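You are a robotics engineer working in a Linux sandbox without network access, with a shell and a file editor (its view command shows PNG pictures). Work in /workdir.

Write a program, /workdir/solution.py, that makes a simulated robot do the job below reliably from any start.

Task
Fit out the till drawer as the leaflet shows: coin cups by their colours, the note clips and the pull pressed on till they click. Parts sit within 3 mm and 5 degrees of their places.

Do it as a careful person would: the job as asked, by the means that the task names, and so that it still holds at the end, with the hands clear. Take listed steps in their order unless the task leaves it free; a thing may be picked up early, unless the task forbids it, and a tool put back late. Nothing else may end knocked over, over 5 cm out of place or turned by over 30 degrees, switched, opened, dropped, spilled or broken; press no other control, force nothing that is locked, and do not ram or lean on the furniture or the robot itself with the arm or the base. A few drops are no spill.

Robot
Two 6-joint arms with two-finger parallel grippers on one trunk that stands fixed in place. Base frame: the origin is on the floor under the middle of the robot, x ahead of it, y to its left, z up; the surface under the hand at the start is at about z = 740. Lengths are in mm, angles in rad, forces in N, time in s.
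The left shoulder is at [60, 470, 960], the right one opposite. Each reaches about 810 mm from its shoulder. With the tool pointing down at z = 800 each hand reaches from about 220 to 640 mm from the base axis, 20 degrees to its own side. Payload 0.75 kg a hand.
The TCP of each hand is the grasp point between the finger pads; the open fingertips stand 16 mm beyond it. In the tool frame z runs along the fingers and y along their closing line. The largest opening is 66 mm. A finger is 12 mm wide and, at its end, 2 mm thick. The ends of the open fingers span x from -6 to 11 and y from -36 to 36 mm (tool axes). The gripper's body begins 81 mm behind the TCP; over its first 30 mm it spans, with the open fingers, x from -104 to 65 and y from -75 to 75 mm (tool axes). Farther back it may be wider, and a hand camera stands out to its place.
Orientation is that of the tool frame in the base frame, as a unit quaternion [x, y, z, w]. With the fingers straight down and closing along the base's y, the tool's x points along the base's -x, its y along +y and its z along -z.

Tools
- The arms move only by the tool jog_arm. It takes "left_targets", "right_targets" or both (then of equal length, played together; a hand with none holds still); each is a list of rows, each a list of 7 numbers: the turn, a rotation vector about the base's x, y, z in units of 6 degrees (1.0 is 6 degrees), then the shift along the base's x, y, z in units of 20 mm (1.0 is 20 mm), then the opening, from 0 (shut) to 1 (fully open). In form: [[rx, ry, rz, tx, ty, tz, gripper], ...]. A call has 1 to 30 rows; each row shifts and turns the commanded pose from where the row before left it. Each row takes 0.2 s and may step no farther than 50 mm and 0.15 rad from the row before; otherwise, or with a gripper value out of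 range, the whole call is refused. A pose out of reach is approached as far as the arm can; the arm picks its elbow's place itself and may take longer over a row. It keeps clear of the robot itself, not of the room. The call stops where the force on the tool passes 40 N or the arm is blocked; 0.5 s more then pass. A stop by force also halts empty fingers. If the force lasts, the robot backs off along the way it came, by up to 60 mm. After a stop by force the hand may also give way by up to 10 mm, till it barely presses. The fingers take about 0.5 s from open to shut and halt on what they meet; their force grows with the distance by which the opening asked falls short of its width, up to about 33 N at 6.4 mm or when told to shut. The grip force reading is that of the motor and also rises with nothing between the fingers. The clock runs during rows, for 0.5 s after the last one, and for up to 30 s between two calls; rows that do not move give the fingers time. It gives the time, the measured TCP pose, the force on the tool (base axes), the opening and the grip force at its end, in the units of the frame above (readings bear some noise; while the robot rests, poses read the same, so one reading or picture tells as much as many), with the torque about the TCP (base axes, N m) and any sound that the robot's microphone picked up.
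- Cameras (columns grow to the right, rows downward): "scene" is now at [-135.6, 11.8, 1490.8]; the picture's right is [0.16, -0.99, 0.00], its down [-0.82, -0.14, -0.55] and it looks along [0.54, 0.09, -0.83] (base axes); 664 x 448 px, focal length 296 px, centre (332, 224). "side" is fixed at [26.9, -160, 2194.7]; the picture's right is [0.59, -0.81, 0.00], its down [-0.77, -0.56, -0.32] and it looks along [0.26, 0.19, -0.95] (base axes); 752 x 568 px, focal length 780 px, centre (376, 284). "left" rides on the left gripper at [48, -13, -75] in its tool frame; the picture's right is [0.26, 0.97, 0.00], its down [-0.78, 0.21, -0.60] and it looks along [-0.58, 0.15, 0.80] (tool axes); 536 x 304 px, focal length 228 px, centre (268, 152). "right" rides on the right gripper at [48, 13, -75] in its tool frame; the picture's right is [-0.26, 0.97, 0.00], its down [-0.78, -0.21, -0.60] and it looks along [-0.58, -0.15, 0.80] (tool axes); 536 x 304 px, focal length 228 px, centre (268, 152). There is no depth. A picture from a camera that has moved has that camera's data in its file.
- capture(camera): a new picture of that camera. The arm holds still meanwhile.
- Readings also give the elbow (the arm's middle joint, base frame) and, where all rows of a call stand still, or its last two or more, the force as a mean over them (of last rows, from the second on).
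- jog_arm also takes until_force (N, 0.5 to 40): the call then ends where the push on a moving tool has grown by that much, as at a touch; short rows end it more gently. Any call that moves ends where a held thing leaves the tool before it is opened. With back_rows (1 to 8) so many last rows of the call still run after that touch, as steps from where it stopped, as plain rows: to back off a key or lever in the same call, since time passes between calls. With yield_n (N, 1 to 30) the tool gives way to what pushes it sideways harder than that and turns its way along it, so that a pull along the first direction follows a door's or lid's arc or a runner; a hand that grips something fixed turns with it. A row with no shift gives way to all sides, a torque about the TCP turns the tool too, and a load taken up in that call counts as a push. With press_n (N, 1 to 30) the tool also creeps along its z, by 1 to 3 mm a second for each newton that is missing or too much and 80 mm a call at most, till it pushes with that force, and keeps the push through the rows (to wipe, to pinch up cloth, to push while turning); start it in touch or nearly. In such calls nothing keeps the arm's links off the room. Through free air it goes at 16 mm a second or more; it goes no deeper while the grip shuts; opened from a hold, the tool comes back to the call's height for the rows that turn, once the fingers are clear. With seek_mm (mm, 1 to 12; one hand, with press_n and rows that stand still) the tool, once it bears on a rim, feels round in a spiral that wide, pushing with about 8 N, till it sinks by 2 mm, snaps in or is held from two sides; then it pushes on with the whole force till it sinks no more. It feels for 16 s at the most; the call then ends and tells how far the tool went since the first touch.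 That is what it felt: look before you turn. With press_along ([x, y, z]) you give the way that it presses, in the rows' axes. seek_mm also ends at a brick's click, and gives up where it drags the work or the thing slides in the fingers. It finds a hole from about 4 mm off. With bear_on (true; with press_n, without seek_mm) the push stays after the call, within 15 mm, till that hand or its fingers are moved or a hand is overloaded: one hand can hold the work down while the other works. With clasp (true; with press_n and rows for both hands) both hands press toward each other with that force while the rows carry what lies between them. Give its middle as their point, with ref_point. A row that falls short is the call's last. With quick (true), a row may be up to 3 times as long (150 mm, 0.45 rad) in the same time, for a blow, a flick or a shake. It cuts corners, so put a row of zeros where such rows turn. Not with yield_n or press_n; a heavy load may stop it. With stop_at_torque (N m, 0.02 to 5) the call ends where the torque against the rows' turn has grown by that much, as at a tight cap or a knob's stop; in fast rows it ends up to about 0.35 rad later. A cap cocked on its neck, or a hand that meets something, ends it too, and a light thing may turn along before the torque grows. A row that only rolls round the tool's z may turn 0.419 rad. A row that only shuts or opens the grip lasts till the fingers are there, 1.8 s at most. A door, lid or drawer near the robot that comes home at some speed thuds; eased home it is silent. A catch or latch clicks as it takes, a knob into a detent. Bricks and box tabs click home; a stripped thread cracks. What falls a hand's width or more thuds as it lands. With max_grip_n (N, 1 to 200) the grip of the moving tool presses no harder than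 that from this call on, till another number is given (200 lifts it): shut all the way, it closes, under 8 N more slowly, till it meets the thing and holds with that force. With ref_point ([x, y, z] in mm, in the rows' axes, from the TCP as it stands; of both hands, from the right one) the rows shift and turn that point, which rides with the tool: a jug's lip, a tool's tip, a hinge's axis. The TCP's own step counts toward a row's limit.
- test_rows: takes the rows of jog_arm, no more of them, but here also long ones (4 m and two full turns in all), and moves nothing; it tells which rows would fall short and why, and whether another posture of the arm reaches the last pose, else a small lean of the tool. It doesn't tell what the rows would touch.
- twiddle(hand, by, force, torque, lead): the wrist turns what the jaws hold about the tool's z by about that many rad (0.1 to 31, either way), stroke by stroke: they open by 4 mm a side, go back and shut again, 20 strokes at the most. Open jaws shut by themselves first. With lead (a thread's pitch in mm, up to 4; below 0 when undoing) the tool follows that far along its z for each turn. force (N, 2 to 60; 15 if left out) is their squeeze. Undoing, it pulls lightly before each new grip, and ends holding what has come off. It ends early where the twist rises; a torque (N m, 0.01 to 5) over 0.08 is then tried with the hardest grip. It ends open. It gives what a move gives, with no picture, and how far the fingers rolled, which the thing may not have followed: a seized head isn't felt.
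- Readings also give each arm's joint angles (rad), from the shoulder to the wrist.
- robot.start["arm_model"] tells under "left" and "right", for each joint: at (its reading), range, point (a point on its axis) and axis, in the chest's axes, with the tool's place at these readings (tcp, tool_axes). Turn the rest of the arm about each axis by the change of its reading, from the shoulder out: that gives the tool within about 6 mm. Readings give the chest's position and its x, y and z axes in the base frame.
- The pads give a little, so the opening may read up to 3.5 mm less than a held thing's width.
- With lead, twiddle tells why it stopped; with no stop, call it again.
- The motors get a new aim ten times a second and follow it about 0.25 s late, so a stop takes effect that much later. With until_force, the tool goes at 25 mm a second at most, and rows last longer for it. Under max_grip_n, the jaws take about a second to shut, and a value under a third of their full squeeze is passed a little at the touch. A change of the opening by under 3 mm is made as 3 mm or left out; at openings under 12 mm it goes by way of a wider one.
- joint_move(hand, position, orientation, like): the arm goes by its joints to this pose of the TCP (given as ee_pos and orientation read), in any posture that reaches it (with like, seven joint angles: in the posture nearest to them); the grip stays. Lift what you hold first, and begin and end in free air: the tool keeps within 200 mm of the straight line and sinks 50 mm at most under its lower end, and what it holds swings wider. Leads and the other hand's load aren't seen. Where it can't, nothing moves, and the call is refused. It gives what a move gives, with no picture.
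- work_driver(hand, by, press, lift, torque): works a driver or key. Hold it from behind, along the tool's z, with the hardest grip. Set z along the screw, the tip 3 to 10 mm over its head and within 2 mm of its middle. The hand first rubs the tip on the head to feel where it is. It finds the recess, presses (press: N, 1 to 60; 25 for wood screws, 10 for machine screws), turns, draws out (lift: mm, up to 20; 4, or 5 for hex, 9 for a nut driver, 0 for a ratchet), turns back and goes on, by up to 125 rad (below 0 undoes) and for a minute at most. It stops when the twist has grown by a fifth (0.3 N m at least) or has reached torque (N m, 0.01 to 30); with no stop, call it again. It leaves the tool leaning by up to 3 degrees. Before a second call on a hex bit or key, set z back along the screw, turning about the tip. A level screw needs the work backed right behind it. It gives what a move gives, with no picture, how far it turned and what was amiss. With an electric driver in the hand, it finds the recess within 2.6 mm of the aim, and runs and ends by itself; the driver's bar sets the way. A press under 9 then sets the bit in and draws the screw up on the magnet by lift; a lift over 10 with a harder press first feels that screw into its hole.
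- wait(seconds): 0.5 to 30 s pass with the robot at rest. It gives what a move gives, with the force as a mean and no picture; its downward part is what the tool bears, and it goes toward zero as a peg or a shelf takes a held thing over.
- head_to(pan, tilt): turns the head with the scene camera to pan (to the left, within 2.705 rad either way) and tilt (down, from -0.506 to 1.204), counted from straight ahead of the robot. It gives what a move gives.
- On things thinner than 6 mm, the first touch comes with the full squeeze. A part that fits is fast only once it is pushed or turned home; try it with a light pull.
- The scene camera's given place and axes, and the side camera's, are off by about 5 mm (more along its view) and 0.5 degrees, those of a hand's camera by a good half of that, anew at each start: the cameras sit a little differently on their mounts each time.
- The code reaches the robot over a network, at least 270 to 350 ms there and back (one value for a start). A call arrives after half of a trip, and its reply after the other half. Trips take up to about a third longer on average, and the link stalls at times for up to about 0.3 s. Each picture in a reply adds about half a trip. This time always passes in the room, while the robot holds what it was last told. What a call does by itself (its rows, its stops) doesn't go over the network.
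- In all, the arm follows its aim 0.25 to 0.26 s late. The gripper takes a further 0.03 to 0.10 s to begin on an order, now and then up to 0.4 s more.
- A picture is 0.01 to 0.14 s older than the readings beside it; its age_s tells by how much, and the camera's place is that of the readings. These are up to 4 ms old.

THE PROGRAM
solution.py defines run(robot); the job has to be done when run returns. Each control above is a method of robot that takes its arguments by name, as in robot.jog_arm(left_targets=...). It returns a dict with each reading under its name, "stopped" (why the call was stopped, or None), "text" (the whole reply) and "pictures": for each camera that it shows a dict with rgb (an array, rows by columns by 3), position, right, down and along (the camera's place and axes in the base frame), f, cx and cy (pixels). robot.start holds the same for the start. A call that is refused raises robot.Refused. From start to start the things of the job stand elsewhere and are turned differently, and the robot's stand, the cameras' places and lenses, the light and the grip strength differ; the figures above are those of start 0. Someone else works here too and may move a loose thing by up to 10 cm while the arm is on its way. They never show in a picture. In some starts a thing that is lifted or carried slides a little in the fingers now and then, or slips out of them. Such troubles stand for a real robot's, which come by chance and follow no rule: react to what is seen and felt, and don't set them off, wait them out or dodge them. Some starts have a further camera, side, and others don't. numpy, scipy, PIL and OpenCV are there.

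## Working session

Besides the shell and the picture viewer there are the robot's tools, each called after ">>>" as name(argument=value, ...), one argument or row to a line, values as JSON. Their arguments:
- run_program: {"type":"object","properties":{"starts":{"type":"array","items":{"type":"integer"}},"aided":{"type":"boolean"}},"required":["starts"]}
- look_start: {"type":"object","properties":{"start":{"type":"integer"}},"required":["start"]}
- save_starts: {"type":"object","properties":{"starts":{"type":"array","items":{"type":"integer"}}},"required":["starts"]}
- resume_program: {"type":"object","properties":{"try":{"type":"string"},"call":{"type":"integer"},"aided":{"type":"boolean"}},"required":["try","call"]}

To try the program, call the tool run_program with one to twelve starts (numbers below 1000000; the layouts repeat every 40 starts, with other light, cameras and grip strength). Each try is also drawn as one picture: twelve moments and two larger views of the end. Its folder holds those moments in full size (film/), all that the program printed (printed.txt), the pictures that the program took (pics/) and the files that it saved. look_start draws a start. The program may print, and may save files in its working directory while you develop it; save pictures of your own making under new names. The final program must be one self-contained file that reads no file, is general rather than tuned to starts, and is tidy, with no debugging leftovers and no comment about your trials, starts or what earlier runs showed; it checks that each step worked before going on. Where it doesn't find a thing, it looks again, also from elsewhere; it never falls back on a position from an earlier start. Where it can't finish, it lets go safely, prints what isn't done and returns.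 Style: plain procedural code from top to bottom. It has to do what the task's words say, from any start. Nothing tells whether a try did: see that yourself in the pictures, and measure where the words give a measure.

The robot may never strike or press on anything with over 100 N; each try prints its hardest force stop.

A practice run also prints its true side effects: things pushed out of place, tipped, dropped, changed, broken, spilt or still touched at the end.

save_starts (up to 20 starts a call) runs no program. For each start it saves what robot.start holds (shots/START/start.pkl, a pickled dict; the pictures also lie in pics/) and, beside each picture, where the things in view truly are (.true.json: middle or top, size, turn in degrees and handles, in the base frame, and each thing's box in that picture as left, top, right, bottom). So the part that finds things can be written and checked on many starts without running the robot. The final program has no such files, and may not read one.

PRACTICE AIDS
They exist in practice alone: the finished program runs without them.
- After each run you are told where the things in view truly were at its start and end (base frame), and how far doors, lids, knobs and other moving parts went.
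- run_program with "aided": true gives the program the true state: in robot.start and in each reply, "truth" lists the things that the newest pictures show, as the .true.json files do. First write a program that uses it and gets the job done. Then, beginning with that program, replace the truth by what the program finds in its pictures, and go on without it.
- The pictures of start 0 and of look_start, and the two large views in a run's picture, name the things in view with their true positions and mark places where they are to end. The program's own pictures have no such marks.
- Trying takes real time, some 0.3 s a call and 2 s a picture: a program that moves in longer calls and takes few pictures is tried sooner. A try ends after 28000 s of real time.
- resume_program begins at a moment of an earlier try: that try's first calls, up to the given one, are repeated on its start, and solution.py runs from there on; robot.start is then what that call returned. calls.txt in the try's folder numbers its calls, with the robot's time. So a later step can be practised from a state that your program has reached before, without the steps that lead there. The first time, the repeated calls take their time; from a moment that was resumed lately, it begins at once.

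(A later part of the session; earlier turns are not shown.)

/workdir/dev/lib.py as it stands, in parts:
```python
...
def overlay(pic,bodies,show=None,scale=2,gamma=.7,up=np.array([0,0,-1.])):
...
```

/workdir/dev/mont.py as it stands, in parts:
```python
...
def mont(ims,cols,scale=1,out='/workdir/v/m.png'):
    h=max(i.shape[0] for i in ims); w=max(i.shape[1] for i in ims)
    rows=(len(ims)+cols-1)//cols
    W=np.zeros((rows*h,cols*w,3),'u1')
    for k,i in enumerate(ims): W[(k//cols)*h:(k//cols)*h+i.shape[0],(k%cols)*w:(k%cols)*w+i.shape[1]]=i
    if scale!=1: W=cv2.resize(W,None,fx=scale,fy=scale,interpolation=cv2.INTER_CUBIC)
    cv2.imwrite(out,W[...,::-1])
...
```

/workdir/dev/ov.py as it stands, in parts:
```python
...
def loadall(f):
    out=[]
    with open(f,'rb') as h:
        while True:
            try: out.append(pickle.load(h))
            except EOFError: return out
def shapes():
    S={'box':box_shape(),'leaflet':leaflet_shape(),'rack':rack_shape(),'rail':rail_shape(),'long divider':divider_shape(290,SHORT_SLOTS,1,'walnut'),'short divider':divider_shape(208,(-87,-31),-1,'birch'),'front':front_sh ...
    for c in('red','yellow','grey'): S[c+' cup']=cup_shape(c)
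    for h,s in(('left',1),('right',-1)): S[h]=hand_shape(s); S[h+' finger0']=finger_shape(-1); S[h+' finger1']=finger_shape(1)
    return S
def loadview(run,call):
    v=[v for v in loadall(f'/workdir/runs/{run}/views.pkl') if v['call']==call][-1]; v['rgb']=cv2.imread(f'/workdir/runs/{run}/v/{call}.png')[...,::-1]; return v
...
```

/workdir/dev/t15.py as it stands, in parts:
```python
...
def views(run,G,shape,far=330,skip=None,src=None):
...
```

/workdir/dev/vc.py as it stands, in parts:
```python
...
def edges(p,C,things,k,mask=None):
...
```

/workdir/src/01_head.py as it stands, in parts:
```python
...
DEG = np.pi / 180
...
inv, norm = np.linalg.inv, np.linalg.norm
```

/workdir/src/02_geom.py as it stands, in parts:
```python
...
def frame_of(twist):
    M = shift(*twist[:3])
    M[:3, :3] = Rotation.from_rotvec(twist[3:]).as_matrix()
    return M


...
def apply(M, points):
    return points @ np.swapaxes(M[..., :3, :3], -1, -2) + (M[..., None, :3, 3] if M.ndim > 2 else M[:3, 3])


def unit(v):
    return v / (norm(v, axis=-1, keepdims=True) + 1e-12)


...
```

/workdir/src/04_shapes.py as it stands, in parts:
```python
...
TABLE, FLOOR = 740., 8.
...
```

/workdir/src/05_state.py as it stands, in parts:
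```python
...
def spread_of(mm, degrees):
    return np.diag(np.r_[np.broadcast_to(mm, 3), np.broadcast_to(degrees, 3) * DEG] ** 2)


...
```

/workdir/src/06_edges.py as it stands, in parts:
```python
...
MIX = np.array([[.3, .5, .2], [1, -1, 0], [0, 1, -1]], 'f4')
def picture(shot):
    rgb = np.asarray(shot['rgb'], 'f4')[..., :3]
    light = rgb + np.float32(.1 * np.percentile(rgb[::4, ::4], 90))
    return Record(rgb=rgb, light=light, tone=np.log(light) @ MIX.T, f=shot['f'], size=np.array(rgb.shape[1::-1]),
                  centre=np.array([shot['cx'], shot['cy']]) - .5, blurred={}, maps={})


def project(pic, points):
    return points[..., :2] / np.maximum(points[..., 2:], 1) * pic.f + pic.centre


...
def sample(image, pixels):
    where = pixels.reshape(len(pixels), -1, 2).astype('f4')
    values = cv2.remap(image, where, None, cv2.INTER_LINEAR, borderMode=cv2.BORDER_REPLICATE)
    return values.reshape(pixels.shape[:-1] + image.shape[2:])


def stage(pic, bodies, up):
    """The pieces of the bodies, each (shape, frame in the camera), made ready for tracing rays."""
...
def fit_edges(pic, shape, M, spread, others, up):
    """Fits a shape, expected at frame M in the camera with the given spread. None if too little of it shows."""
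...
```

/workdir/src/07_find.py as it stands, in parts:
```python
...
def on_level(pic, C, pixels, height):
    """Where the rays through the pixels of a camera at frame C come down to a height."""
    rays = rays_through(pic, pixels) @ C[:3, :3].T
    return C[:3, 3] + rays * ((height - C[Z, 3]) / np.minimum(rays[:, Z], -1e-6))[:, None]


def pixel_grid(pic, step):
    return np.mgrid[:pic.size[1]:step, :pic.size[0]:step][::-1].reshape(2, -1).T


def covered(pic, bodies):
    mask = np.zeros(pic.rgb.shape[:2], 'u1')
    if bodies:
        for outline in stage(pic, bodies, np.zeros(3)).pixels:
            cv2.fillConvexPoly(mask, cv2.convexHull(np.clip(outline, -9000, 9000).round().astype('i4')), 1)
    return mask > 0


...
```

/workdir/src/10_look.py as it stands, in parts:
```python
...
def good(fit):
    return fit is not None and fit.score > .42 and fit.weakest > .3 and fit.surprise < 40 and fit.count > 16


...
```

>>> run_program(
  starts=[40,42,50,56,58,64,66,73],
  aided=true,
)

```text
start 40: the program ran to its end; ended at 178 s after 90 calls; force stops 0; side effects: none; picture: runs/015_start40/film.png
truly, at the start (base frame, mm): till drawer box middle [541.0, -10.0, 767.0], turned -89.0 degrees; long divider middle [445.0, -248.0, 757.0], turned -5.0 degrees; long divider middle [441.0, -286.0, 757.0], turned -5.0 degrees; short divider middle [438.0, -324.0, 757.0], turned -5.0 degrees; short divider middle [434.0, -362.0, 757.0], turned -5.0 degrees; short divider middle [431.0, -399.0, 757.0], turned -5.0 degrees; oak front middle [449.0, -205.0, 767.0], turned 175.0 degrees; coin cup middle [412.0, 365.0, 760.0], turned -59.0 degrees; coin cup middle [412.0, 497.0, 760.0], turned 122.0 degrees; coin cup middle [333.0, 151.0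, 760.0], turned -86.0 degrees; coin cup middle [351.0, 301.0, 760.0], turned -64.0 degrees; coin cup middle [493.0, 420.0, 760.0], turned -150.0 degrees; coin cup middle [331.0, 374.0, 760.0], turned 58.0 degrees; coin cup middle [360.0, 232.0, 760.0], turned -104.0 degrees; coin cup middle [452.0, 216.0, 760.0], turned -107.0 degrees; brass pull middle [346.0, 54.0, 748.0], turned -91.0 degrees
truly, at the end (base frame, mm): till drawer box middle [541.0, -10.0, 767.0], turned -89.0 degrees; long divider middle [445.0, -248.0, 757.0], turned -5.0 degrees; long divider middle [441.0, -286.0, 757.0], turned -5.0 degrees; short divider middle [438.0, -324.0, 757.0], turned -5.0 degrees; short divider middle [434.0, -362.0, 757.0], turned -5.0 degrees; short divider middle [431.0, -399.0, 757.0], turned -5.0 degrees; oak front middle [449.0, -205.0, 767.0], turned 175.0 degrees; coin cup middle [412.0, 365.0, 760.0], turned -59.0 degrees; coin cup middle [412.0, 497.0, 760.0], turned 122.0 degrees; coin cup middle [333.0, 151.0, 760.0], turned -86.0 degrees; coin cup middle [351.0, 301.0, 760.0], turned -64.0 degrees; coin cup middle [493.0, 420.0, 760.0], turned -150.0 degrees; coin cup middle [331.0, 374.0, 760.0], turned 58.0 degrees; coin cup middle [360.0, 232.0, 760.0], turned -104.0 degrees; coin cup middle [452.0, 216.0, 760.0], turned -107.0 degrees; brass pull middle [346.0, 54.0, 748.0], turned -91.0 degrees
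SURVEY t=177 b 2 d 3 d 3 d? 2 d 2 d? 3 f 2 c 2 c 2 c 2 c 2 c 2 c 2 c 1 c 2 p 2 unknown: ['rack', 'note clip']

start 42: the program ran to its end; ended at 89 s after 44 calls; force stops 0; side effects: none; picture: runs/015_start42/film.png
truly, at the start (base frame, mm): till drawer box middle [483.0, -128.0, 767.0], turned 167.0 degrees; long divider middle [403.0, -369.0, 757.0], turned -5.0 degrees; long divider middle [400.0, -407.0, 757.0], turned -5.0 degrees; short divider middle [397.0, -445.0, 757.0], turned -5.0 degrees; short divider middle [394.0, -483.0, 757.0], turned -5.0 degrees; short divider middle [391.0, -521.0, 757.0], turned -5.0 degrees; oak front middle [407.0, -327.0, 767.0], turned 175.0 degrees; coin cup middle [385.0, 243.0, 760.0], turned -85.0 degrees; coin cup middle [356.0, 325.0, 760.0], turned -4.0 degrees; coin cup middle [423.0, 53.0, 760.0], turned 62.0 degrees; coin cup middle [320.0, 165.0, 760.0], turned -104.0 degrees; coin cup middle [436.0, 377.0, 760.0], turned -80.0 degrees; coin cup middle [292.0, 301.0, 760.0], turned 32.0 degrees; coin cup middle [322.0, 95.0, 760.0], turned -76.0 degrees; coin cup middle [474.0, 207.0, 760.0], turned -159.0 degrees; brass pull middle [283.0, -28.0, 748.0], turned -83.0 degrees
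truly, at the end (base frame, mm): till drawer box middle [483.0, -128.0, 767.0], turned 167.0 degrees; long divider middle [403.0, -369.0, 757.0], turned -5.0 degrees; long divider middle [400.0, -407.0, 757.0], turned -5.0 degrees; short divider middle [397.0, -445.0, 757.0], turned -5.0 degrees; short divider middle [394.0, -483.0, 757.0], turned -5.0 degrees; short divider middle [391.0, -521.0, 757.0], turned -5.0 degrees; oak front middle [407.0, -327.0, 767.0], turned 175.0 degrees; coin cup middle [385.0, 243.0, 760.0], turned -85.0 degrees; coin cup middle [356.0, 325.0, 760.0], turned -4.0 degrees; coin cup middle [423.0, 53.0, 760.0], turned 62.0 degrees; coin cup middle [320.0, 165.0, 760.0], turned -104.0 degrees; coin cup middle [436.0, 377.0, 760.0], turned -80.0 degrees; coin cup middle [292.0, 301.0, 760.0], turned 32.0 degrees; coin cup middle [322.0, 95.0, 760.0], turned -76.0 degrees; coin cup middle [474.0, 207.0, 760.0], turned -159.0 degrees; brass pull middle [283.0, -28.0, 748.0], turned -83.0 degrees
SURVEY t=88 b 7 d 8 d 8 d 8 d 8 d? 8 f 8 c 5 c? 6 c 5 c 6 c 4 c 5 c 6 c 6 p 7 unknown: []

start 50: the program ran to its end; ended at 143 s after 80 calls; force stops 0; side effects: none; picture: runs/015_start50/film.png
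truly, at the start (base frame, mm): till drawer box middle [481.0, -107.0, 767.0], turned -16.0 degrees; long divider middle [390.0, -330.0, 757.0], turned -5.0 degrees; long divider middle [386.0, -368.0, 757.0], turned -5.0 degrees; short divider middle [383.0, -406.0, 757.0], turned -5.0 degrees; short divider middle [395.0, -445.0, 757.0], turned -5.0 degrees; short divider middle [376.0, -481.0, 757.0], turned -5.0 degrees; oak front middle [394.0, -287.0, 767.0], turned 175.0 degrees; coin cup middle [392.0, 320.0, 760.0], turned -120.0 degrees; coin cup middle [320.0, 463.0, 760.0], turned 90.0 degrees; coin cup middle [454.0, 95.0, 760.0], turned 17.0 degrees; coin cup middle [383.0, 112.0, 760.0], turned -122.0 degrees; coin cup middle [396.0, 425.0, 760.0], turned 75.0 degrees; coin cup middle [308.0, 223.0, 760.0], turned -64.0 degrees; coin cup middle [282.0, 132.0, 760.0], turned -134.0 degrees; coin cup middle [424.0, 208.0, 760.0], turned -112.0 degrees; brass pull middle [274.0, 30.0, 748.0], turned -76.0 degrees
truly, at the end (base frame, mm): till drawer box middle [481.0, -107.0, 767.0], turned -16.0 degrees; long divider middle [390.0, -330.0, 757.0], turned -5.0 degrees; long divider middle [386.0, -368.0, 757.0], turned -5.0 degrees; short divider middle [383.0, -406.0, 757.0], turned -5.0 degrees; short divider middle [395.0, -445.0, 757.0], turned -5.0 degrees; short divider middle [376.0, -481.0, 757.0], turned -5.0 degrees; oak front middle [394.0, -287.0, 767.0], turned 175.0 degrees; coin cup middle [392.0, 320.0, 760.0], turned -120.0 degrees; coin cup middle [320.0, 463.0, 760.0], turned 90.0 degrees; coin cup middle [454.0, 95.0, 760.0], turned 17.0 degrees; coin cup middle [383.0, 112.0, 760.0], turned -122.0 degrees; coin cup middle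 [396.0, 425.0, 760.0], turned 75.0 degrees; coin cup middle [308.0, 223.0, 760.0], turned -64.0 degrees; coin cup middle [282.0, 132.0, 760.0], turned -134.0 degrees; coin cup middle [424.0, 208.0, 760.0], turned -112.0 degrees; brass pull middle [274.0, 30.0, 748.0], turned -76.0 degrees
SURVEY t=142 b 2 d 1 d 3 d? 3 d 3 d 3 f 2 c 2 c 1 c 2 c 2 c 1 c 2 c 2 c 2 p 2 unknown: []

start 56: the program ran to its end; ended at 88 s after 50 calls; force stops 0; side effects: none; picture: runs/015_start56/film.png
truly, at the start (base frame, mm): till drawer box middle [483.0, -105.0, 767.0], turned -6.0 degrees; long divider middle [393.0, -364.0, 757.0], turned -6.0 degrees; long divider middle [387.0, -402.0, 757.0], turned -6.0 degrees; short divider middle [385.0, -440.0, 757.0], turned -6.0 degrees; short divider middle [381.0, -477.0, 757.0], turned -6.0 degrees; short divider middle [377.0, -515.0, 757.0], turned -6.0 degrees; oak front middle [397.0, -265.0, 763.0], turned 178.0 degrees; coin cup middle [449.0, 267.0, 760.0], turned -99.0 degrees; coin cup middle [461.0, 351.0, 760.0], turned 80.0 degrees; coin cup middle [437.0, 65.0, 760.0], turned -95.0 degrees; coin cup middle [307.0, 174.0, 760.0], turned -115.0 degrees; coin cup middle [368.0, 392.0, 760.0], turned 162.0 degrees; coin cup middle [342.0, 246.0, 760.0], turned -103.0 degrees; coin cup middle [309.0, 108.0, 760.0], turned 79.0 degrees; coin cup middle [519.0, 53.0, 760.0], turned 81.0 degrees; brass pull middle [288.0, -61.0, 748.0], turned -81.0 degrees
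truly, at the end (base frame, mm): till drawer box middle [483.0, -105.0, 767.0], turned -6.0 degrees; long divider middle [393.0, -364.0, 757.0], turned -6.0 degrees; long divider middle [387.0, -402.0, 757.0], turned -6.0 degrees; short divider middle [385.0, -440.0, 757.0], turned -6.0 degrees; short divider middle [381.0, -477.0, 757.0], turned -6.0 degrees; short divider middle [377.0, -515.0, 757.0], turned -6.0 degrees; oak front middle [397.0, -265.0, 763.0], turned 178.0 degrees; coin cup middle [449.0, 267.0, 760.0], turned -99.0 degrees; coin cup middle [461.0, 351.0, 760.0], turned 80.0 degrees; coin cup middle [437.0, 65.0, 760.0], turned -95.0 degrees; coin cup middle [307.0, 174.0, 760.0], turned -115.0 degrees; coin cup middle [368.0, 392.0, 760.0], turned 162.0 degrees; coin cup middle [342.0, 246.0, 760.0], turned -103.0 degrees; coin cup middle [309.0, 108.0, 760.0], turned 79.0 degrees; coin cup middle [519.0, 53.0, 760.0], turned 81.0 degrees; brass pull middle [288.0, -61.0, 748.0], turned -81.0 degrees
SURVEY t=87 b 3 d 4 d 3 d? 4 d? 5 d? 5 f? 4 c 2 c 2 c 4 c 4 c 3 c 3 c 4 c 3 p 3 unknown: []

start 58: the program ran to its end; ended at 183 s after 94 calls; force stops 0; side effects: none; picture: runs/015_start58/film.png
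truly, at the start (base frame, mm): till drawer box middle [457.0, -137.0, 767.0], turned 169.0 degrees; long divider middle [375.0, -381.0, 757.0], turned -6.0 degrees; long divider middle [386.0, -420.0, 757.0], turned -5.0 degrees; short divider middle [368.0, -456.0, 757.0], turned -6.0 degrees; short divider middle [364.0, -494.0, 757.0], turned -6.0 degrees; short divider middle [361.0, -532.0, 757.0], turned -6.0 degrees; oak front middle [421.0, -290.0, 763.0], turned 174.0 degrees; coin cup middle [416.0, 218.0, 760.0], turned -104.0 degrees; coin cup middle [320.0, 341.0, 760.0], turned -127.0 degrees; coin cup middle [395.0, 58.0, 760.0], turned 6.0 degrees; coin cup middle [276.0, 152.0, 760.0], turned -82.0 degrees; coin cup middle [480.0, 359.0, 760.0], turned 171.0 degrees; coin cup middle [293.0, 244.0, 760.0], turned -155.0 degrees; coin cup middle [320.0, 55.0, 760.0], turned 94.0 degrees; coin cup middle [371.0, 157.0, 760.0], turned -99.0 degrees; brass pull middle [245.0, -63.0, 748.0], turned -92.0 degrees
truly, at the end (base frame, mm): till drawer box middle [457.0, -137.0, 767.0], turned 169.0 degrees; long divider middle [375.0, -381.0, 757.0], turned -6.0 degrees; long divider middle [386.0, -420.0, 757.0], turned -5.0 degrees; short divider middle [368.0, -456.0, 757.0], turned -6.0 degrees; short divider middle [364.0, -494.0, 757.0], turned -6.0 degrees; short divider middle [361.0, -532.0, 757.0], turned -6.0 degrees; oak front middle [421.0, -290.0, 763.0], turned 174.0 degrees; coin cup middle [416.0, 218.0, 760.0], turned -104.0 degrees; coin cup middle [320.0, 341.0, 760.0], turned -127.0 degrees; coin cup middle [395.0, 58.0, 760.0], turned 6.0 degrees; coin cup middle [276.0, 152.0, 760.0], turned -82.0 degrees; coin cup middle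 [480.0, 359.0, 760.0], turned 171.0 degrees; coin cup middle [293.0, 244.0, 760.0], turned -155.0 degrees; coin cup middle [320.0, 55.0, 760.0], turned 94.0 degrees; coin cup middle [371.0, 157.0, 760.0], turned -99.0 degrees; brass pull middle [245.0, -63.0, 748.0], turned -92.0 degrees
SURVEY t=182 b 1 d 2 d 40 d 37 d? 3 d 2 f 1 c 2 c 2 c 2 c 1 c 3 c 1 c 1 c 2 p 1 unknown: ['long divider']

start 64: the program ran to its end; ended at 129 s after 68 calls; force stops 0; side effects: none; picture: runs/015_start64/film.png
truly, at the start (base frame, mm): till drawer box middle [589.0, -18.0, 767.0], turned 93.0 degrees; long divider middle [537.0, -274.0, 757.0], turned 4.0 degrees; long divider middle [540.0, -312.0, 757.0], turned 4.0 degrees; short divider middle [543.0, -350.0, 757.0], turned 4.0 degrees; short divider middle [546.0, -388.0, 757.0], turned 4.0 degrees; short divider middle [549.0, -426.0, 757.0], turned 4.0 degrees; oak front middle [528.0, -232.0, 767.0], turned -176.0 degrees; coin cup middle [479.0, 322.0, 760.0], turned -64.0 degrees; coin cup middle [379.0, 400.0, 760.0], turned 62.0 degrees; coin cup middle [436.0, 158.0, 760.0], turned -85.0 degrees; coin cup middle [355.0, 191.0, 760.0], turned 67.0 degrees; coin cup middle [479.0, 425.0, 760.0], turned -89.0 degrees; coin cup middle [348.0, 315.0, 760.0], turned -92.0 degrees; coin cup middle [401.0, 82.0, 760.0], turned 90.0 degrees; coin cup middle [396.0, 256.0, 760.0], turned -81.0 degrees; brass pull middle [370.0, -135.0, 748.0], turned -81.0 degrees
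truly, at the end (base frame, mm): till drawer box middle [589.0, -18.0, 767.0], turned 93.0 degrees; long divider middle [537.0, -274.0, 757.0], turned 4.0 degrees; long divider middle [540.0, -312.0, 757.0], turned 4.0 degrees; short divider middle [543.0, -350.0, 757.0], turned 4.0 degrees; short divider middle [546.0, -388.0, 757.0], turned 4.0 degrees; short divider middle [549.0, -426.0, 757.0], turned 4.0 degrees; oak front middle [528.0, -232.0, 767.0], turned -176.0 degrees; coin cup middle [479.0, 322.0, 760.0], turned -64.0 degrees; coin cup middle [379.0, 400.0, 760.0], turned 62.0 degrees; coin cup middle [436.0, 158.0, 760.0], turned -85.0 degrees; coin cup middle [355.0, 191.0, 760.0], turned 67.0 degrees; coin cup middle [479.0, 425.0, 760.0], turned -89.0 degrees; coin cup middle [348.0, 315.0, 760.0], turned -92.0 degrees; coin cup middle [401.0, 82.0, 760.0], turned 90.0 degrees; coin cup middle [396.0, 256.0, 760.0], turned -81.0 degrees; brass pull middle [370.0, -135.0, 748.0], turned -81.0 degrees
SURVEY t=128 b 13 d 9 d 10 d? 14 d? 10 d? 11 f 9 c 10 c 7 c 11 c 9 c 9 c 8 c 11 c 9 p 13 unknown: []

start 66: the program ran to its end; ended at 81 s after 46 calls; force stops 0; side effects: none; picture: runs/015_start66/film.png
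truly, at the start (base frame, mm): till drawer box middle [529.0, 10.0, 767.0], turned 5.0 degrees; long divider middle [460.0, -272.0, 757.0], turned 0.0 degrees; long divider middle [463.0, -310.0, 757.0], turned 0.0 degrees; short divider middle [460.0, -348.0, 757.0], turned 0.0 degrees; short divider middle [460.0, -386.0, 757.0], turned 0.0 degrees; short divider middle [460.0, -424.0, 757.0], turned 0.0 degrees; oak front middle [497.0, -177.0, 763.0], turned 177.0 degrees; coin cup middle [444.0, 350.0, 760.0], turned -152.0 degrees; coin cup middle [303.0, 454.0, 760.0], turned 117.0 degrees; coin cup middle [420.0, 206.0, 760.0], turned -105.0 degrees; coin cup middle [319.0, 260.0, 760.0], turned -95.0 degrees; coin cup middle [401.0, 421.0, 760.0], turned 62.0 degrees; coin cup middle [357.0, 321.0, 760.0], turned -100.0 degrees; coin cup middle [339.0, 203.0, 760.0], turned -77.0 degrees; coin cup middle [427.0, 274.0, 760.0], turned 97.0 degrees; brass pull middle [318.0, -57.0, 748.0], turned -108.0 degrees
truly, at the end (base frame, mm): till drawer box middle [529.0, 10.0, 767.0], turned 5.0 degrees; long divider middle [460.0, -272.0, 757.0], turned 0.0 degrees; long divider middle [463.0, -310.0, 757.0], turned 0.0 degrees; short divider middle [460.0, -348.0, 757.0], turned 0.0 degrees; short divider middle [460.0, -386.0, 757.0], turned 0.0 degrees; short divider middle [460.0, -424.0, 757.0], turned 0.0 degrees; oak front middle [497.0, -177.0, 763.0], turned 177.0 degrees; coin cup middle [444.0, 350.0, 760.0], turned -152.0 degrees; coin cup middle [303.0, 454.0, 760.0], turned 117.0 degrees; coin cup middle [420.0, 206.0, 760.0], turned -105.0 degrees; coin cup middle [319.0, 260.0, 760.0], turned -95.0 degrees; coin cup middle [401.0, 421.0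, 760.0], turned 62.0 degrees; coin cup middle [357.0, 321.0, 760.0], turned -100.0 degrees; coin cup middle [339.0, 203.0, 760.0], turned -77.0 degrees; coin cup middle [427.0, 274.0, 760.0], turned 97.0 degrees; brass pull middle [318.0, -57.0, 748.0], turned -108.0 degrees
SURVEY t=81 b 1 d 2 d 2 d? 2 d? 2 d? 1 f? 3 c 2 c 3 c 1 c 2 c 3 c 3 c 2 c 2 p 2 unknown: []

start 73: the program ran to its end; ended at 146 s after 72 calls; force stops 0; side effects: none; picture: runs/015_start73/film.png
truly, at the start (base frame, mm): till drawer box middle [613.0, -66.0, 767.0], turned 102.0 degrees; long divider middle [539.0, -322.0, 757.0], turned 0.0 degrees; long divider middle [539.0, -360.0, 757.0], turned 0.0 degrees; short divider middle [548.0, -398.0, 757.0], turned 0.0 degrees; short divider middle [539.0, -436.0, 757.0], turned 0.0 degrees; short divider middle [539.0, -474.0, 757.0], turned 0.0 degrees; oak front middle [539.0, -279.0, 767.0], turned -180.0 degrees; coin cup middle [528.0, 287.0, 760.0], turned 122.0 degrees; coin cup middle [427.0, 381.0, 760.0], turned 91.0 degrees; coin cup middle [502.0, 151.0, 760.0], turned -94.0 degrees; coin cup middle [399.0, 192.0, 760.0], turned -78.0 degrees; coin cup middle [513.0, 421.0, 760.0], turned 139.0 degrees; coin cup middle [397.0, 288.0, 760.0], turned -58.0 degrees; coin cup middle [405.0, 16.0, 760.0], turned 116.0 degrees; coin cup middle [394.0, 134.0, 760.0], turned -105.0 degrees; brass pull middle [421.0, -71.0, 748.0], turned -99.0 degrees
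truly, at the end (base frame, mm): till drawer box middle [613.0, -66.0, 767.0], turned 102.0 degrees; long divider middle [539.0, -322.0, 757.0], turned 0.0 degrees; long divider middle [539.0, -360.0, 757.0], turned 0.0 degrees; short divider middle [548.0, -398.0, 757.0], turned 0.0 degrees; short divider middle [539.0, -436.0, 757.0], turned 0.0 degrees; short divider middle [539.0, -474.0, 757.0], turned 0.0 degrees; oak front middle [539.0, -279.0, 767.0], turned -180.0 degrees; coin cup middle [528.0, 287.0, 760.0], turned 122.0 degrees; coin cup middle [427.0, 381.0, 760.0], turned 91.0 degrees; coin cup middle [502.0, 151.0, 760.0], turned -94.0 degrees; coin cup middle [399.0, 192.0, 760.0], turned -78.0 degrees; coin cup middle [513.0, 421.0, 760.0], turned 139.0 degrees; coin cup middle [397.0, 288.0, 760.0], turned -58.0 degrees; coin cup middle [405.0, 16.0, 760.0], turned 116.0 degrees; coin cup middle [394.0, 134.0, 760.0], turned -105.0 degrees; brass pull middle [421.0, -71.0, 748.0], turned -99.0 degrees
SURVEY t=146 b 5 d 40 d 3 d? 5 d? 39 d 3 f 3 c 8 c 7 c 5 c 6 c 8 c 7 c 5 c 6 p 5 unknown: ['long divider']
```

```bash
cd /workdir/runs; for s in 40 58 73; do echo == $s; grep -v "fit \|way round" 015_start$s/trace.txt | grep -v "cup [0-9]" | cut -c1-230 | head -24; done; echo; grep "offsets" 015_start*/trace.txt | cut -c5-
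```

```text
== 40
4 8   finds scene {'box': [0.63, 0.39, 0.33, 0.29], 'leaflet': [0.67, 0.33, 0.32, 0.31], 'rack': [0.43, 0.41, 0.14, 0.12], 'rail': [0.65, 0.41, 0.41, 0.21]}
4 8   detect leaflet 0.67 [731.  51. 740.] True
4 8   detect rail 0.65 [620. 303. 740.] True
4 8   detect box 0.63 [539. -12. 740.] True
4 8   detect rack 0.43 [ 442. -302.  740.] True
4 8   finds scene {'long divider': [0.55, 0.51, 0.51, 0.49], 'short divider': [0.67, 0.6, 0.58, 0.56], 'front': [0.7, 0.69, 0.65, 0.64], 'red cup': [0.7, 0.69, 0.69, 0.63], 'yellow cup': [0.67, 0.63, 0.59, 0.52], 'pull': [0.48, 0.
4 8   detect front 0.7 [ 450. -208.  767.] True
4 8   detect short divider 0.67 [ 436. -365.  757.] True
4 8   detect short divider 0.6 [ 431. -402.  757.] True
4 8   detect long divider 0.55 [ 447. -250.  757.] True
4 8   detect long divider 0.51 [ 443. -288.  757.] True
4 8   detect pull 0.48 [366. 306. 748.] True
4 8   detect short divider 0.48 [ 439. -327.  757.] True
17 34 offsets left [ 0.14 -0.28  0.44  0.07 -0.62 -2.39] [0.19 0.22 0.31 0.13 0.17 0.44]
31 59 offsets right [ 1.58  0.38 -0.46 -4.36 -0.23  2.3 ] [0.1  0.24 0.37 0.12 0.2  0.43]
33 62   gone rack
33 62   finds right {'yellow cup': [0.1, 0.08, 0.08, 0.05], 'grey cup': [0.2, 0.18, 0.14, 0.12], 'note clip': [0.0, 0.0, 0.0, 0.0]}
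36 72   finds left {'yellow cup': [], 'grey cup': [0.27, 0.18, 0.18, 0.11], 'note clip': [0.73, 0.73, 0.73, 0.73]}
36 72   detect note clip 0.73 [579. 455. 750.] True
36 72   detect note clip 0.73 [617. 227. 767.] True
36 72   detect note clip 0.54 [546. 240. 750.] True
38 76   finds scene {'rack': [0.54, 0.5, 0.33, 0.33], 'yellow cup': [0.43, 0.26, 0.12, 0.07]}
40 80   finds right {'rack': [0.4, 0.38, 0.11, 0.09]}
40 80   finds right {'rack': [0.39, 0.39, 0.13, 0.1], 'yellow cup': [], 'grey cup': [], 'note clip': [0.43, 0.43, 0.41, 0.19]}
== 58
4 8   finds scene {'box': [0.63, 0.39, 0.33, 0.27], 'leaflet': [0.59, 0.34, 0.31, 0.3], 'rack': [0.35, 0.34, 0.34, 0.33], 'rail': [0.61, 0.22, 0.19, 0.19]}
4 8   detect box 0.63 [ 458. -130.  740.] True
4 8   detect rail 0.61 [558. 182. 740.] True
4 8   detect leaflet 0.59 [673. -72. 740.] True
4 8   detect rack 0.35 [ 374. -392.  740.] True
4 8   finds scene {'long divider': [0.46, 0.45, 0.37, 0.36], 'short divider': [0.38, 0.32, 0.31, 0.28], 'front': [0.65, 0.56, 0.46, 0.43], 'red cup': [0.72, 0.67, 0.66, 0.66], 'yellow cup': [0.63, 0.61, 0.6, 0.59], 'pull': [0.62, 
4 8   detect front 0.65 [ 421. -286.  764.] True
4 8   detect pull 0.62 [245. -57. 748.] True
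4 8   detect long divider 0.46 [ 377. -376.  757.] True
4 8   detect short divider 0.38 [ 367. -491.  756.] True
17 31 offsets left [ 0.62  0.13 -0.02 -2.69  0.04 -0.76] [0.19 0.23 0.3  0.16 0.13 0.45]
31 54 offsets right [ 0.45  0.13  0.   -1.56 -0.17 -2.55] [0.59 0.23 0.34 0.16 0.23 0.46]
33 57   gone rack
33 57   finds right {'long divider': [], 'short divider': [], 'grey cup': [0.25, 0.25, 0.24, 0.21], 'note clip': [0.29, 0.25, 0.24, 0.22]}
36 66   finds left {'long divider': [], 'short divider': [], 'grey cup': [0.17, 0.15, 0.13, 0.13], 'note clip': [0.72, 0.7, 0.68, 0.68]}
36 66   detect note clip 0.72 [708. 228. 750.] True
36 66   detect note clip 0.7 [547.  96. 767.] True
36 66   detect note clip 0.68 [557. 203. 767.] True
38 71   finds scene {'rack': [0.34, 0.33, 0.28, 0.26], 'long divider': [], 'short divider': []}
38 71   detect rack 0.34 [ 369. -432.  740.] True
40 74   gone rack
40 74   finds right {'rack': [0.4, 0.37, 0.18, 0.13]}
40 74   detect rack 0.4 [ 371. -432.  740.] False
40 74   finds right {'long divider': [0.62, 0.57, 0.57, 0.47], 'short divider': [0.72, 0.72, 0.67, 0.66], 'grey cup': [0.18, 0.17, 0.17, 0.15], 'note clip': [0.34, 0.3, 0.29, 0.29]}
== 73
4 8   finds scene {'box': [0.61, 0.27, 0.26, 0.23], 'leaflet': [0.59, 0.45, 0.28, 0.25], 'rack': [0.25, 0.23, 0.12, 0.12], 'rail': [0.58, 0.35, 0.35, 0.18]}
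4 8   detect box 0.61 [597. -69. 740.] True
4 8   detect leaflet 0.59 [785. -88. 740.] True
4 8   detect rail 0.58 [646. 241. 740.] True
4 8   finds scene {'long divider': [], 'short divider': [], 'front': [0.56, 0.55, 0.35, 0.34], 'red cup': [0.69, 0.65, 0.64, 0.63], 'yellow cup': [0.61, 0.6, 0.59, 0.59], 'pull': [0.39, 0.37, 0.36, 0.34]}
4 8   detect front 0.56 [ 527. -285.  764.] True
19 46 offsets left [ 1.68 -0.13  0.36 -1.26 -2.76 -2.89] [0.23 0.24 0.31 0.16 0.13 0.46]
33 74 offsets right [-0.12 -0.17  0.17 -0.   -0.48 -2.26] [0.08 0.22 0.31 0.13 0.16 0.42]
36 81   finds left {'long divider': [], 'short divider': [], 'grey cup': [0.15, 0.15, 0.15, 0.14], 'note clip': [0.73, 0.73, 0.71, 0.69], 'pull': [0.23, 0.22, 0.18, 0.16]}
36 81   detect note clip 0.73 [667. 164. 767.] True
36 81   detect note clip 0.71 [668. 272. 767.] True
36 81   detect note clip 0.69 [643. 336. 750.] True
38 86   finds scene {'rack': [0.27, 0.25, 0.14, 0.02], 'long divider': [], 'short divider': [], 'pull': [0.61, 0.23, 0.2]}
38 86   detect pull 0.61 [423. -73. 748.] True
38 86   detect rack 0.27 [ 540. -376.  740.] False
40 90   gone rack
40 90   finds right {'rack': [0.35, 0.33, 0.24, 0.23]}
40 90   detect rack 0.35 [ 540. -375.  740.] False
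40 90   finds right {'long divider': [0.67, 0.66, 0.51, 0.49], 'short divider': [0.68, 0.67, 0.66, 0.55], 'grey cup': [0.18, 0.17, 0.17, 0.16], 'note clip': [0.39, 0.34, 0.32, 0.32]}
40 90   detect short divider 0.68 [ 542. -324.  757.] True
40 90   detect long divider 0.67 [ 541. -362.  757.] True
40 90   detect short divider 0.66 [ 540. -438.  756.] True
40 90   detect short divider 0.55 [ 549. -400.  757.] True
42 93   gone short divider

start40/trace.txt:17 34 offsets left [ 0.14 -0.28  0.44  0.07 -0.62 -2.39] [0.19 0.22 0.31 0.13 0.17 0.44]
start40/trace.txt:31 59 offsets right [ 1.58  0.38 -0.46 -4.36 -0.23  2.3 ] [0.1  0.24 0.37 0.12 0.2  0.43]
start42/trace.txt:17 39 offsets left [ 1.64 -0.25  0.28 -3.49  1.11 -2.34] [0.18 0.19 0.26 0.11 0.1  0.44]
start42/trace.txt:31 60 offsets right [ 0.46 -0.07 -0.02 -1.    2.35  1.99] [0.14 0.25 0.32 0.17 0.26 0.44]
start50/trace.txt:17 29 offsets left [ 0.23 -0.33  0.15  1.17  0.27  1.12] [0.18 0.25 0.31 0.12 0.13 0.44]
start50/trace.txt:31 51 offsets right [ 0.96 -0.23  0.52 -1.61 -0.71 -2.97] [0.12 0.25 0.35 0.22 0.29 0.45]
start56/trace.txt:17 31 offsets left [-0.24 -0.2  -0.32  2.67  1.49 -2.4 ] [0.19 0.17 0.24 0.13 0.15 0.44]
start56/trace.txt:32 56 offsets right [ 0.45 -0.57  0.73 -1.23 -0.01 -4.59] [0.12 0.22 0.31 0.18 0.24 0.44]
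start58/trace.txt:17 31 offsets left [ 0.62  0.13 -0.02 -2.69  0.04 -0.76] [0.19 0.23 0.3  0.16 0.13 0.45]
start58/trace.txt:31 54 offsets right [ 0.45  0.13  0.   -1.56 -0.17 -2.55] [0.59 0.23 0.34 0.16 0.23 0.46]
start64/trace.txt:17 33 offsets left [-0.82 -0.22  0.08  3.7   0.74 -0.39] [0.17 0.2  0.27 0.12 0.14 0.43]
start64/trace.txt:31 59 offsets right [-0.78  0.33 -0.67 -0.56  2.    1.79] [0.11 0.21 0.35 0.12 0.21 0.42]
start66/trace.txt:17 28 offsets left [-0.03  0.4  -0.74 -1.31  0.47  0.65] [0.18 0.21 0.3  0.14 0.22 0.43]
start66/trace.txt:31 54 offsets right [-0.47  0.37 -0.97  0.45  1.38  3.15] [0.09 0.26 0.35 0.13 0.19 0.43]
start73/trace.txt:19 46 offsets left [ 1.68 -0.13  0.36 -1.26 -2.76 -2.89] [0.23 0.24 0.31 0.16 0.13 0.46]
start73/trace.txt:33 74 offsets right [-0.12 -0.17  0.17 -0.   -0.48 -2.26] [0.08 0.22 0.31 0.13 0.16 0.42]
```

```bash
cd /workdir/dev; python3 - <<'EOF'
from ov import *
S=shapes(); ims=[]
for run,call,x in [('015_start73',40,0),('015_start58',40,0),('015_start66',33,0),('015_start40',40,0)]:
    v=loadview(run,call); pic=picture(v)
    B=[(S[n],inv(v['C'])@M) for n,M in v['bodies'] if n in S and n!=v['cam']]
    names=[n for n,M in v['bodies'] if n in S and n!=v['cam']]
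    ims.append(overlay(pic,B,show=[k for k,n in enumerate(names) if n=='rack'],scale=2))
mont(ims,2,.75)
EOF
```

```text
(no output)
```

View /workdir/v/m.png

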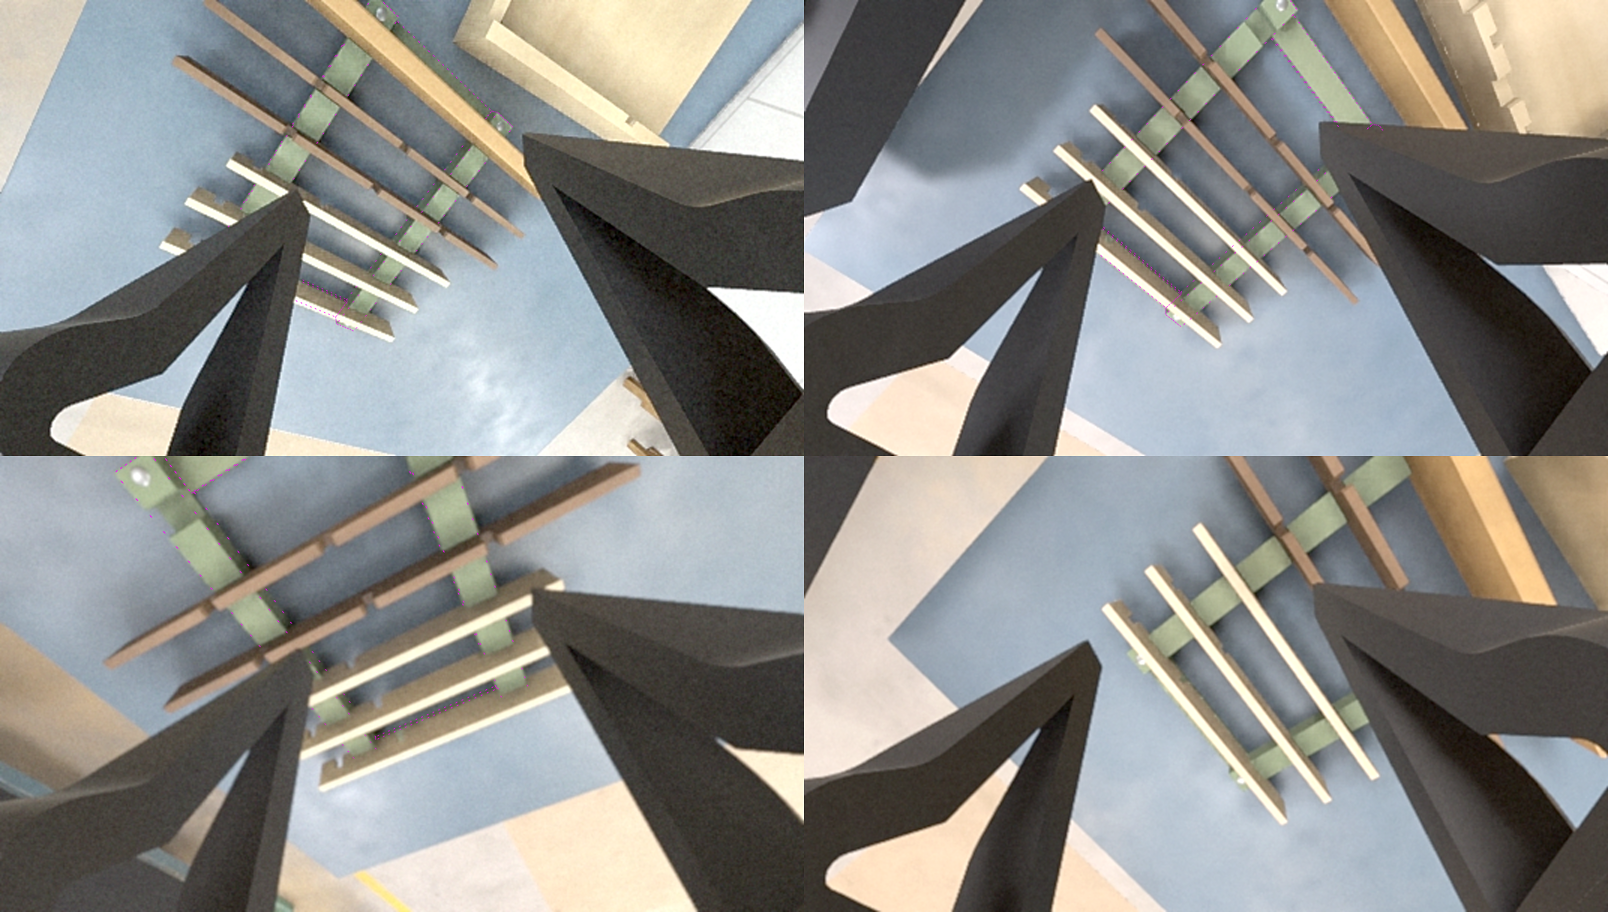

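```bash
cd /workdir/dev; cat > t30.py <<'EOF'
from ov import *
S=shapes(); out={}
for run in sorted(os.listdir('/workdir/runs')):
    if not run.startswith('015'): continue
    V=loadall(f'/workdir/runs/{run}/views.pkl'); last=V[-1]; seen=set()
    for v in V:
        if v['call'] in seen: continue
        seen.add(v['call']); v=loadview(run,v['call']); pic=picture(v); C=v['C']
        bodies=[(n,M) for n,M in v['bodies'] if n in S and n!=v['cam']]
        B=[(S[n],inv(C)@M) for n,M in bodies]
        tone=np.log(cv2.GaussianBlur(pic.rgb,None,.6)+6)@MIX.T; px=pixel_grid(pic,4); sp=on_level(pic,C,px,TABLE)
        px=px[~covered(pic,B)[px[:,1],px[:,0]]&(np.abs(sp[:,:2]-[520,0])<[190,520]).all(1)]
        if len(px)<150: continue
        tone=tone-np.median(tone[px[:,1],px[:,0]],0); sc=stage(pic,B,inv(C)[:3,Z])
        for (n,M),(s,Mc) in zip(bodies,B):
            if n not in('long divider','short divider','front','note clip','pull','grey cup','red cup','yellow cup'): continue
            t=[t for t in v['truth'] or [] if t['name'].split()[-1]==n.split()[-1] and ('divider' not in n or n==t['name']) and norm(np.array(t['centre'])-apply(M,s.middle))<16]
            if not t and n!='note clip': continue
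            f=fit_edges(pic,s,Mc,spread_of(2,.5),[b for b in B if b[1] is not Mc],inv(C)[:3,Z])
            if not good(f): continue
            Mc=Mc@frame_of(f.twist); up=M[Z,:3]; i=f.edges.index; o=s.outward[i]; rise=o@up; top=rise>.4
            if top.sum()<6: continue
            P=s.points[i][top]-(1.5 if 'cup' in n else 2.8)*unit(o[top]-rise[top,None]*up)
            T=sample(tone,project(pic,apply(Mc,P)))
            out.setdefault((n,v['cam']=='scene'),[]).append(np.r_[np.median(T,0),f.score,f.weakest])
for k in sorted(out):
    a=np.array(out[k]); print(k,len(a),*[np.percentile(a[:,j],[1,15,50,85,99]) for j in range(3)],np.percentile(a[:,4],[5,50]))
EOF
python3 t30.py
```

```text
('front', False) 79 [-0.16  0.22  0.41  0.56  0.84] [0.24 0.29 0.33 0.35 0.43] [0.31 0.39 0.45 0.5  0.65] [0.41 0.73]
('front', True) 24 [0.28 0.33 0.35 0.39 0.4 ] [0.28 0.29 0.32 0.33 0.34] [0.37 0.37 0.4  0.42 0.43] [0.63 0.71]
('grey cup', False) 51 [0.05 0.24 0.3  0.37 0.45] [0.09 0.1  0.11 0.12 0.12] [0.06 0.07 0.08 0.08 0.09] [0.44 0.63]
('grey cup', True) 17 [-0.18 -0.14 -0.06 -0.02  0.02] [0.06 0.07 0.08 0.09 0.1 ] [0.03 0.04 0.05 0.06 0.07] [0.62 0.68]
('long divider', False) 101 [-0.35 -0.16  0.    0.24  0.41] [0.24 0.28 0.32 0.35 0.39] [0.2  0.25 0.3  0.34 0.38] [0.41 0.59]
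('long divider', True) 39 [-0.05  0.01  0.05  0.08  0.11] [0.21 0.23 0.24 0.26 0.27] [0.18 0.19 0.2  0.22 0.25] [0.56 0.6 ]
('note clip', False) 182 [-0.96 -0.81 -0.61 -0.34 -0.02] [0.04 0.08 0.13 0.14 0.2 ] [0.02 0.05 0.08 0.1  0.21] [0.41 0.71]
('note clip', True) 49 [-0.86 -0.79 -0.62 -0.55 -0.48] [-0.    0.01  0.03  0.08  0.1 ] [-0.01  0.    0.02  0.05  0.07] [0.62 0.76]
('pull', False) 29 [-0.58 -0.22  0.16  0.4   0.72] [0.09 0.31 0.35 0.38 0.41] [0.19 0.61 0.75 0.84 0.94] [0.47 0.65]
('pull', True) 19 [0.07 0.08 0.24 0.42 0.59] [0.17 0.23 0.29 0.32 0.33] [0.26 0.44 0.53 0.56 0.62] [0.57 0.65]
('red cup', False) 130 [-0.41 -0.24 -0.12  0.04  0.29] [0.45 0.7  0.81 0.91 0.99] [0.14 0.2  0.24 0.29 0.35] [0.59 0.73]
('red cup', True) 66 [-0.47 -0.4  -0.31 -0.23 -0.17] [0.43 0.53 0.62 0.74 0.83] [0.08 0.09 0.13 0.18 0.25] [0.7  0.78]
('short divider', False) 86 [0.35 0.53 0.65 0.79 1.06] [0.07 0.13 0.18 0.2  0.23] [0.13 0.19 0.24 0.27 0.29] [0.31 0.52]
('short divider', True) 53 [0.57 0.59 0.64 0.69 0.71] [0.12 0.13 0.17 0.2  0.2 ] [0.16 0.18 0.21 0.22 0.23] [0.34 0.55]
('yellow cup', False) 99 [0.05 0.18 0.29 0.44 0.51] [0.21 0.28 0.32 0.35 0.37] [0.45 0.75 0.92 1.09 1.31] [0.44 0.7 ]
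('yellow cup', True) 69 [-0.09 -0.01  0.1   0.15  0.19] [0.24 0.25 0.28 0.32 0.34] [0.45 0.51 0.63 0.73 0.95] [0.57 0.69]
```

```bash
cd /workdir/dev; cat > t31.py <<'EOF'
from ov import *
for run in sorted(os.listdir('/workdir/runs')):
    if not run.startswith(sys.argv[1]): continue
    V=loadall(f'/workdir/runs/{run}/views.pkl'); t=V[-1]['truth'][0]; print(run[4:],end=' '); seen=set()
    for v in V:
        if v['call'] in seen or (v['call']>34 and v is not V[-1]): continue
        seen.add(v['call']); M=dict(v['bodies']).get('box')
        if M is not None and (len(seen)%3==2 or v is V[-1]): print(v['cam'][0],np.r_[apply(M,np.array([0,0,27.]))-t['centre']].round().astype(int),'%.1f'%((np.arctan2(M[1,0],M[0,0])/DEG-t['yaw']+180)%360-180),end=' ')
    print()
EOF
python3 t31.py 015; grep "fit . box" ../runs/015_start64/trace.txt | head -16
```

```text
start40 l [ 0 -1  0] -0.0 l [ 0 -1  0] -0.1 l [-1  0  0] -0.2 r [-1 -1  0] -0.2 r [ 1 -1  0] 0.2 s [2 0 0] -0.0 
start42 l [-13   6   0] 0.8 l [-7  2  0] 0.6 l [-8  0  0] 0.3 r [-7  1  0] 0.4 r [-8  0  0] 0.4 s [-7  0  0] 0.2 
start50 l [-7 -3  0] -0.7 l [-6 -4  0] -0.8 l [-6 -4  0] -0.9 r [-4 -2  0] -0.7 r [-2 -1  0] -0.6 s [2 0 0] -0.3 
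start56 l [-6 -9  0] 0.3 l [-7 -7  0] 0.3 l [-8 -6  0] -0.0 r [-4 -4  0] 0.3 r [-4 -3  0] 0.3 s [-2 -2  0] 0.2 
start58 l [1 6 0] 0.4 l [2 5 0] 0.2 l [3 4 0] 0.3 r [ 0 -1  0] 0.3 r [ 0 -1  0] 0.3 s [1 0 0] 0.3 
start64 l [-5 -2  0] -0.2 l [-4 -4  0] 0.0 l [-4 -5  0] 0.1 r [ 8 -1  0] -0.6 r [ 4 -9  0] -0.7 s [ -8 -11   0] -0.4 
start66 l [13 -4  0] -0.1 l [7 2 0] 0.0 l [5 4 0] 0.0 r [4 3 0] -0.1 r [1 0 0] -0.5 s [1 0 0] -0.4 
start73 l [-15  -6   0] -0.4 l [ -5 -10   0] -1.4 l [ -3 -10   0] -1.4 r [ 3 -5  0] -0.7 r [ 4 -3  0] -0.7 s [ 5 -2  0] -0.6 
4 8     fit s box  n204 s0.70 w0.64 u0 d2.6 
7 15     fit l box  n396 s0.69 w0.58 u3 d9.4 
9 20     fit l box  n240 s0.76 w0.69 u3 d2.1 
11 23     fit l box  n409 s0.67 w0.53 u5 d4.1 
13 26     fit l box  n419 s0.70 w0.62 u2 d0.4 
15 29     fit l box  n390 s0.74 w0.71 u1 d0.6 
17 33     fit l box  n213 s0.71 w0.68 u1 d0.6 
21 42     fit r box  n257 s0.47 w0.38 u8 d14.2 
21 42     fit r box wider n257 s0.51 w0.44 u5 d14.2 
23 45     fit r box  n406 s0.27 w0.11 u5 d3.5 BAD
23 45     fit r box wider n423 s0.68 w0.65 u23 d12.9 
25 48     fit r box  n287 s0.30 w0.21 u4 d2.4 BAD
25 48     fit r box wider n306 s0.58 w0.54 u4 d5.2 
27 52     fit r box  n289 s0.67 w0.53 u8 d4.7 
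29 56     fit r box  n355 s0.73 w0.69 u15 d10.0 
31 59     fit r box  n463 s0.59 w0.55 u8 d1.8 
```

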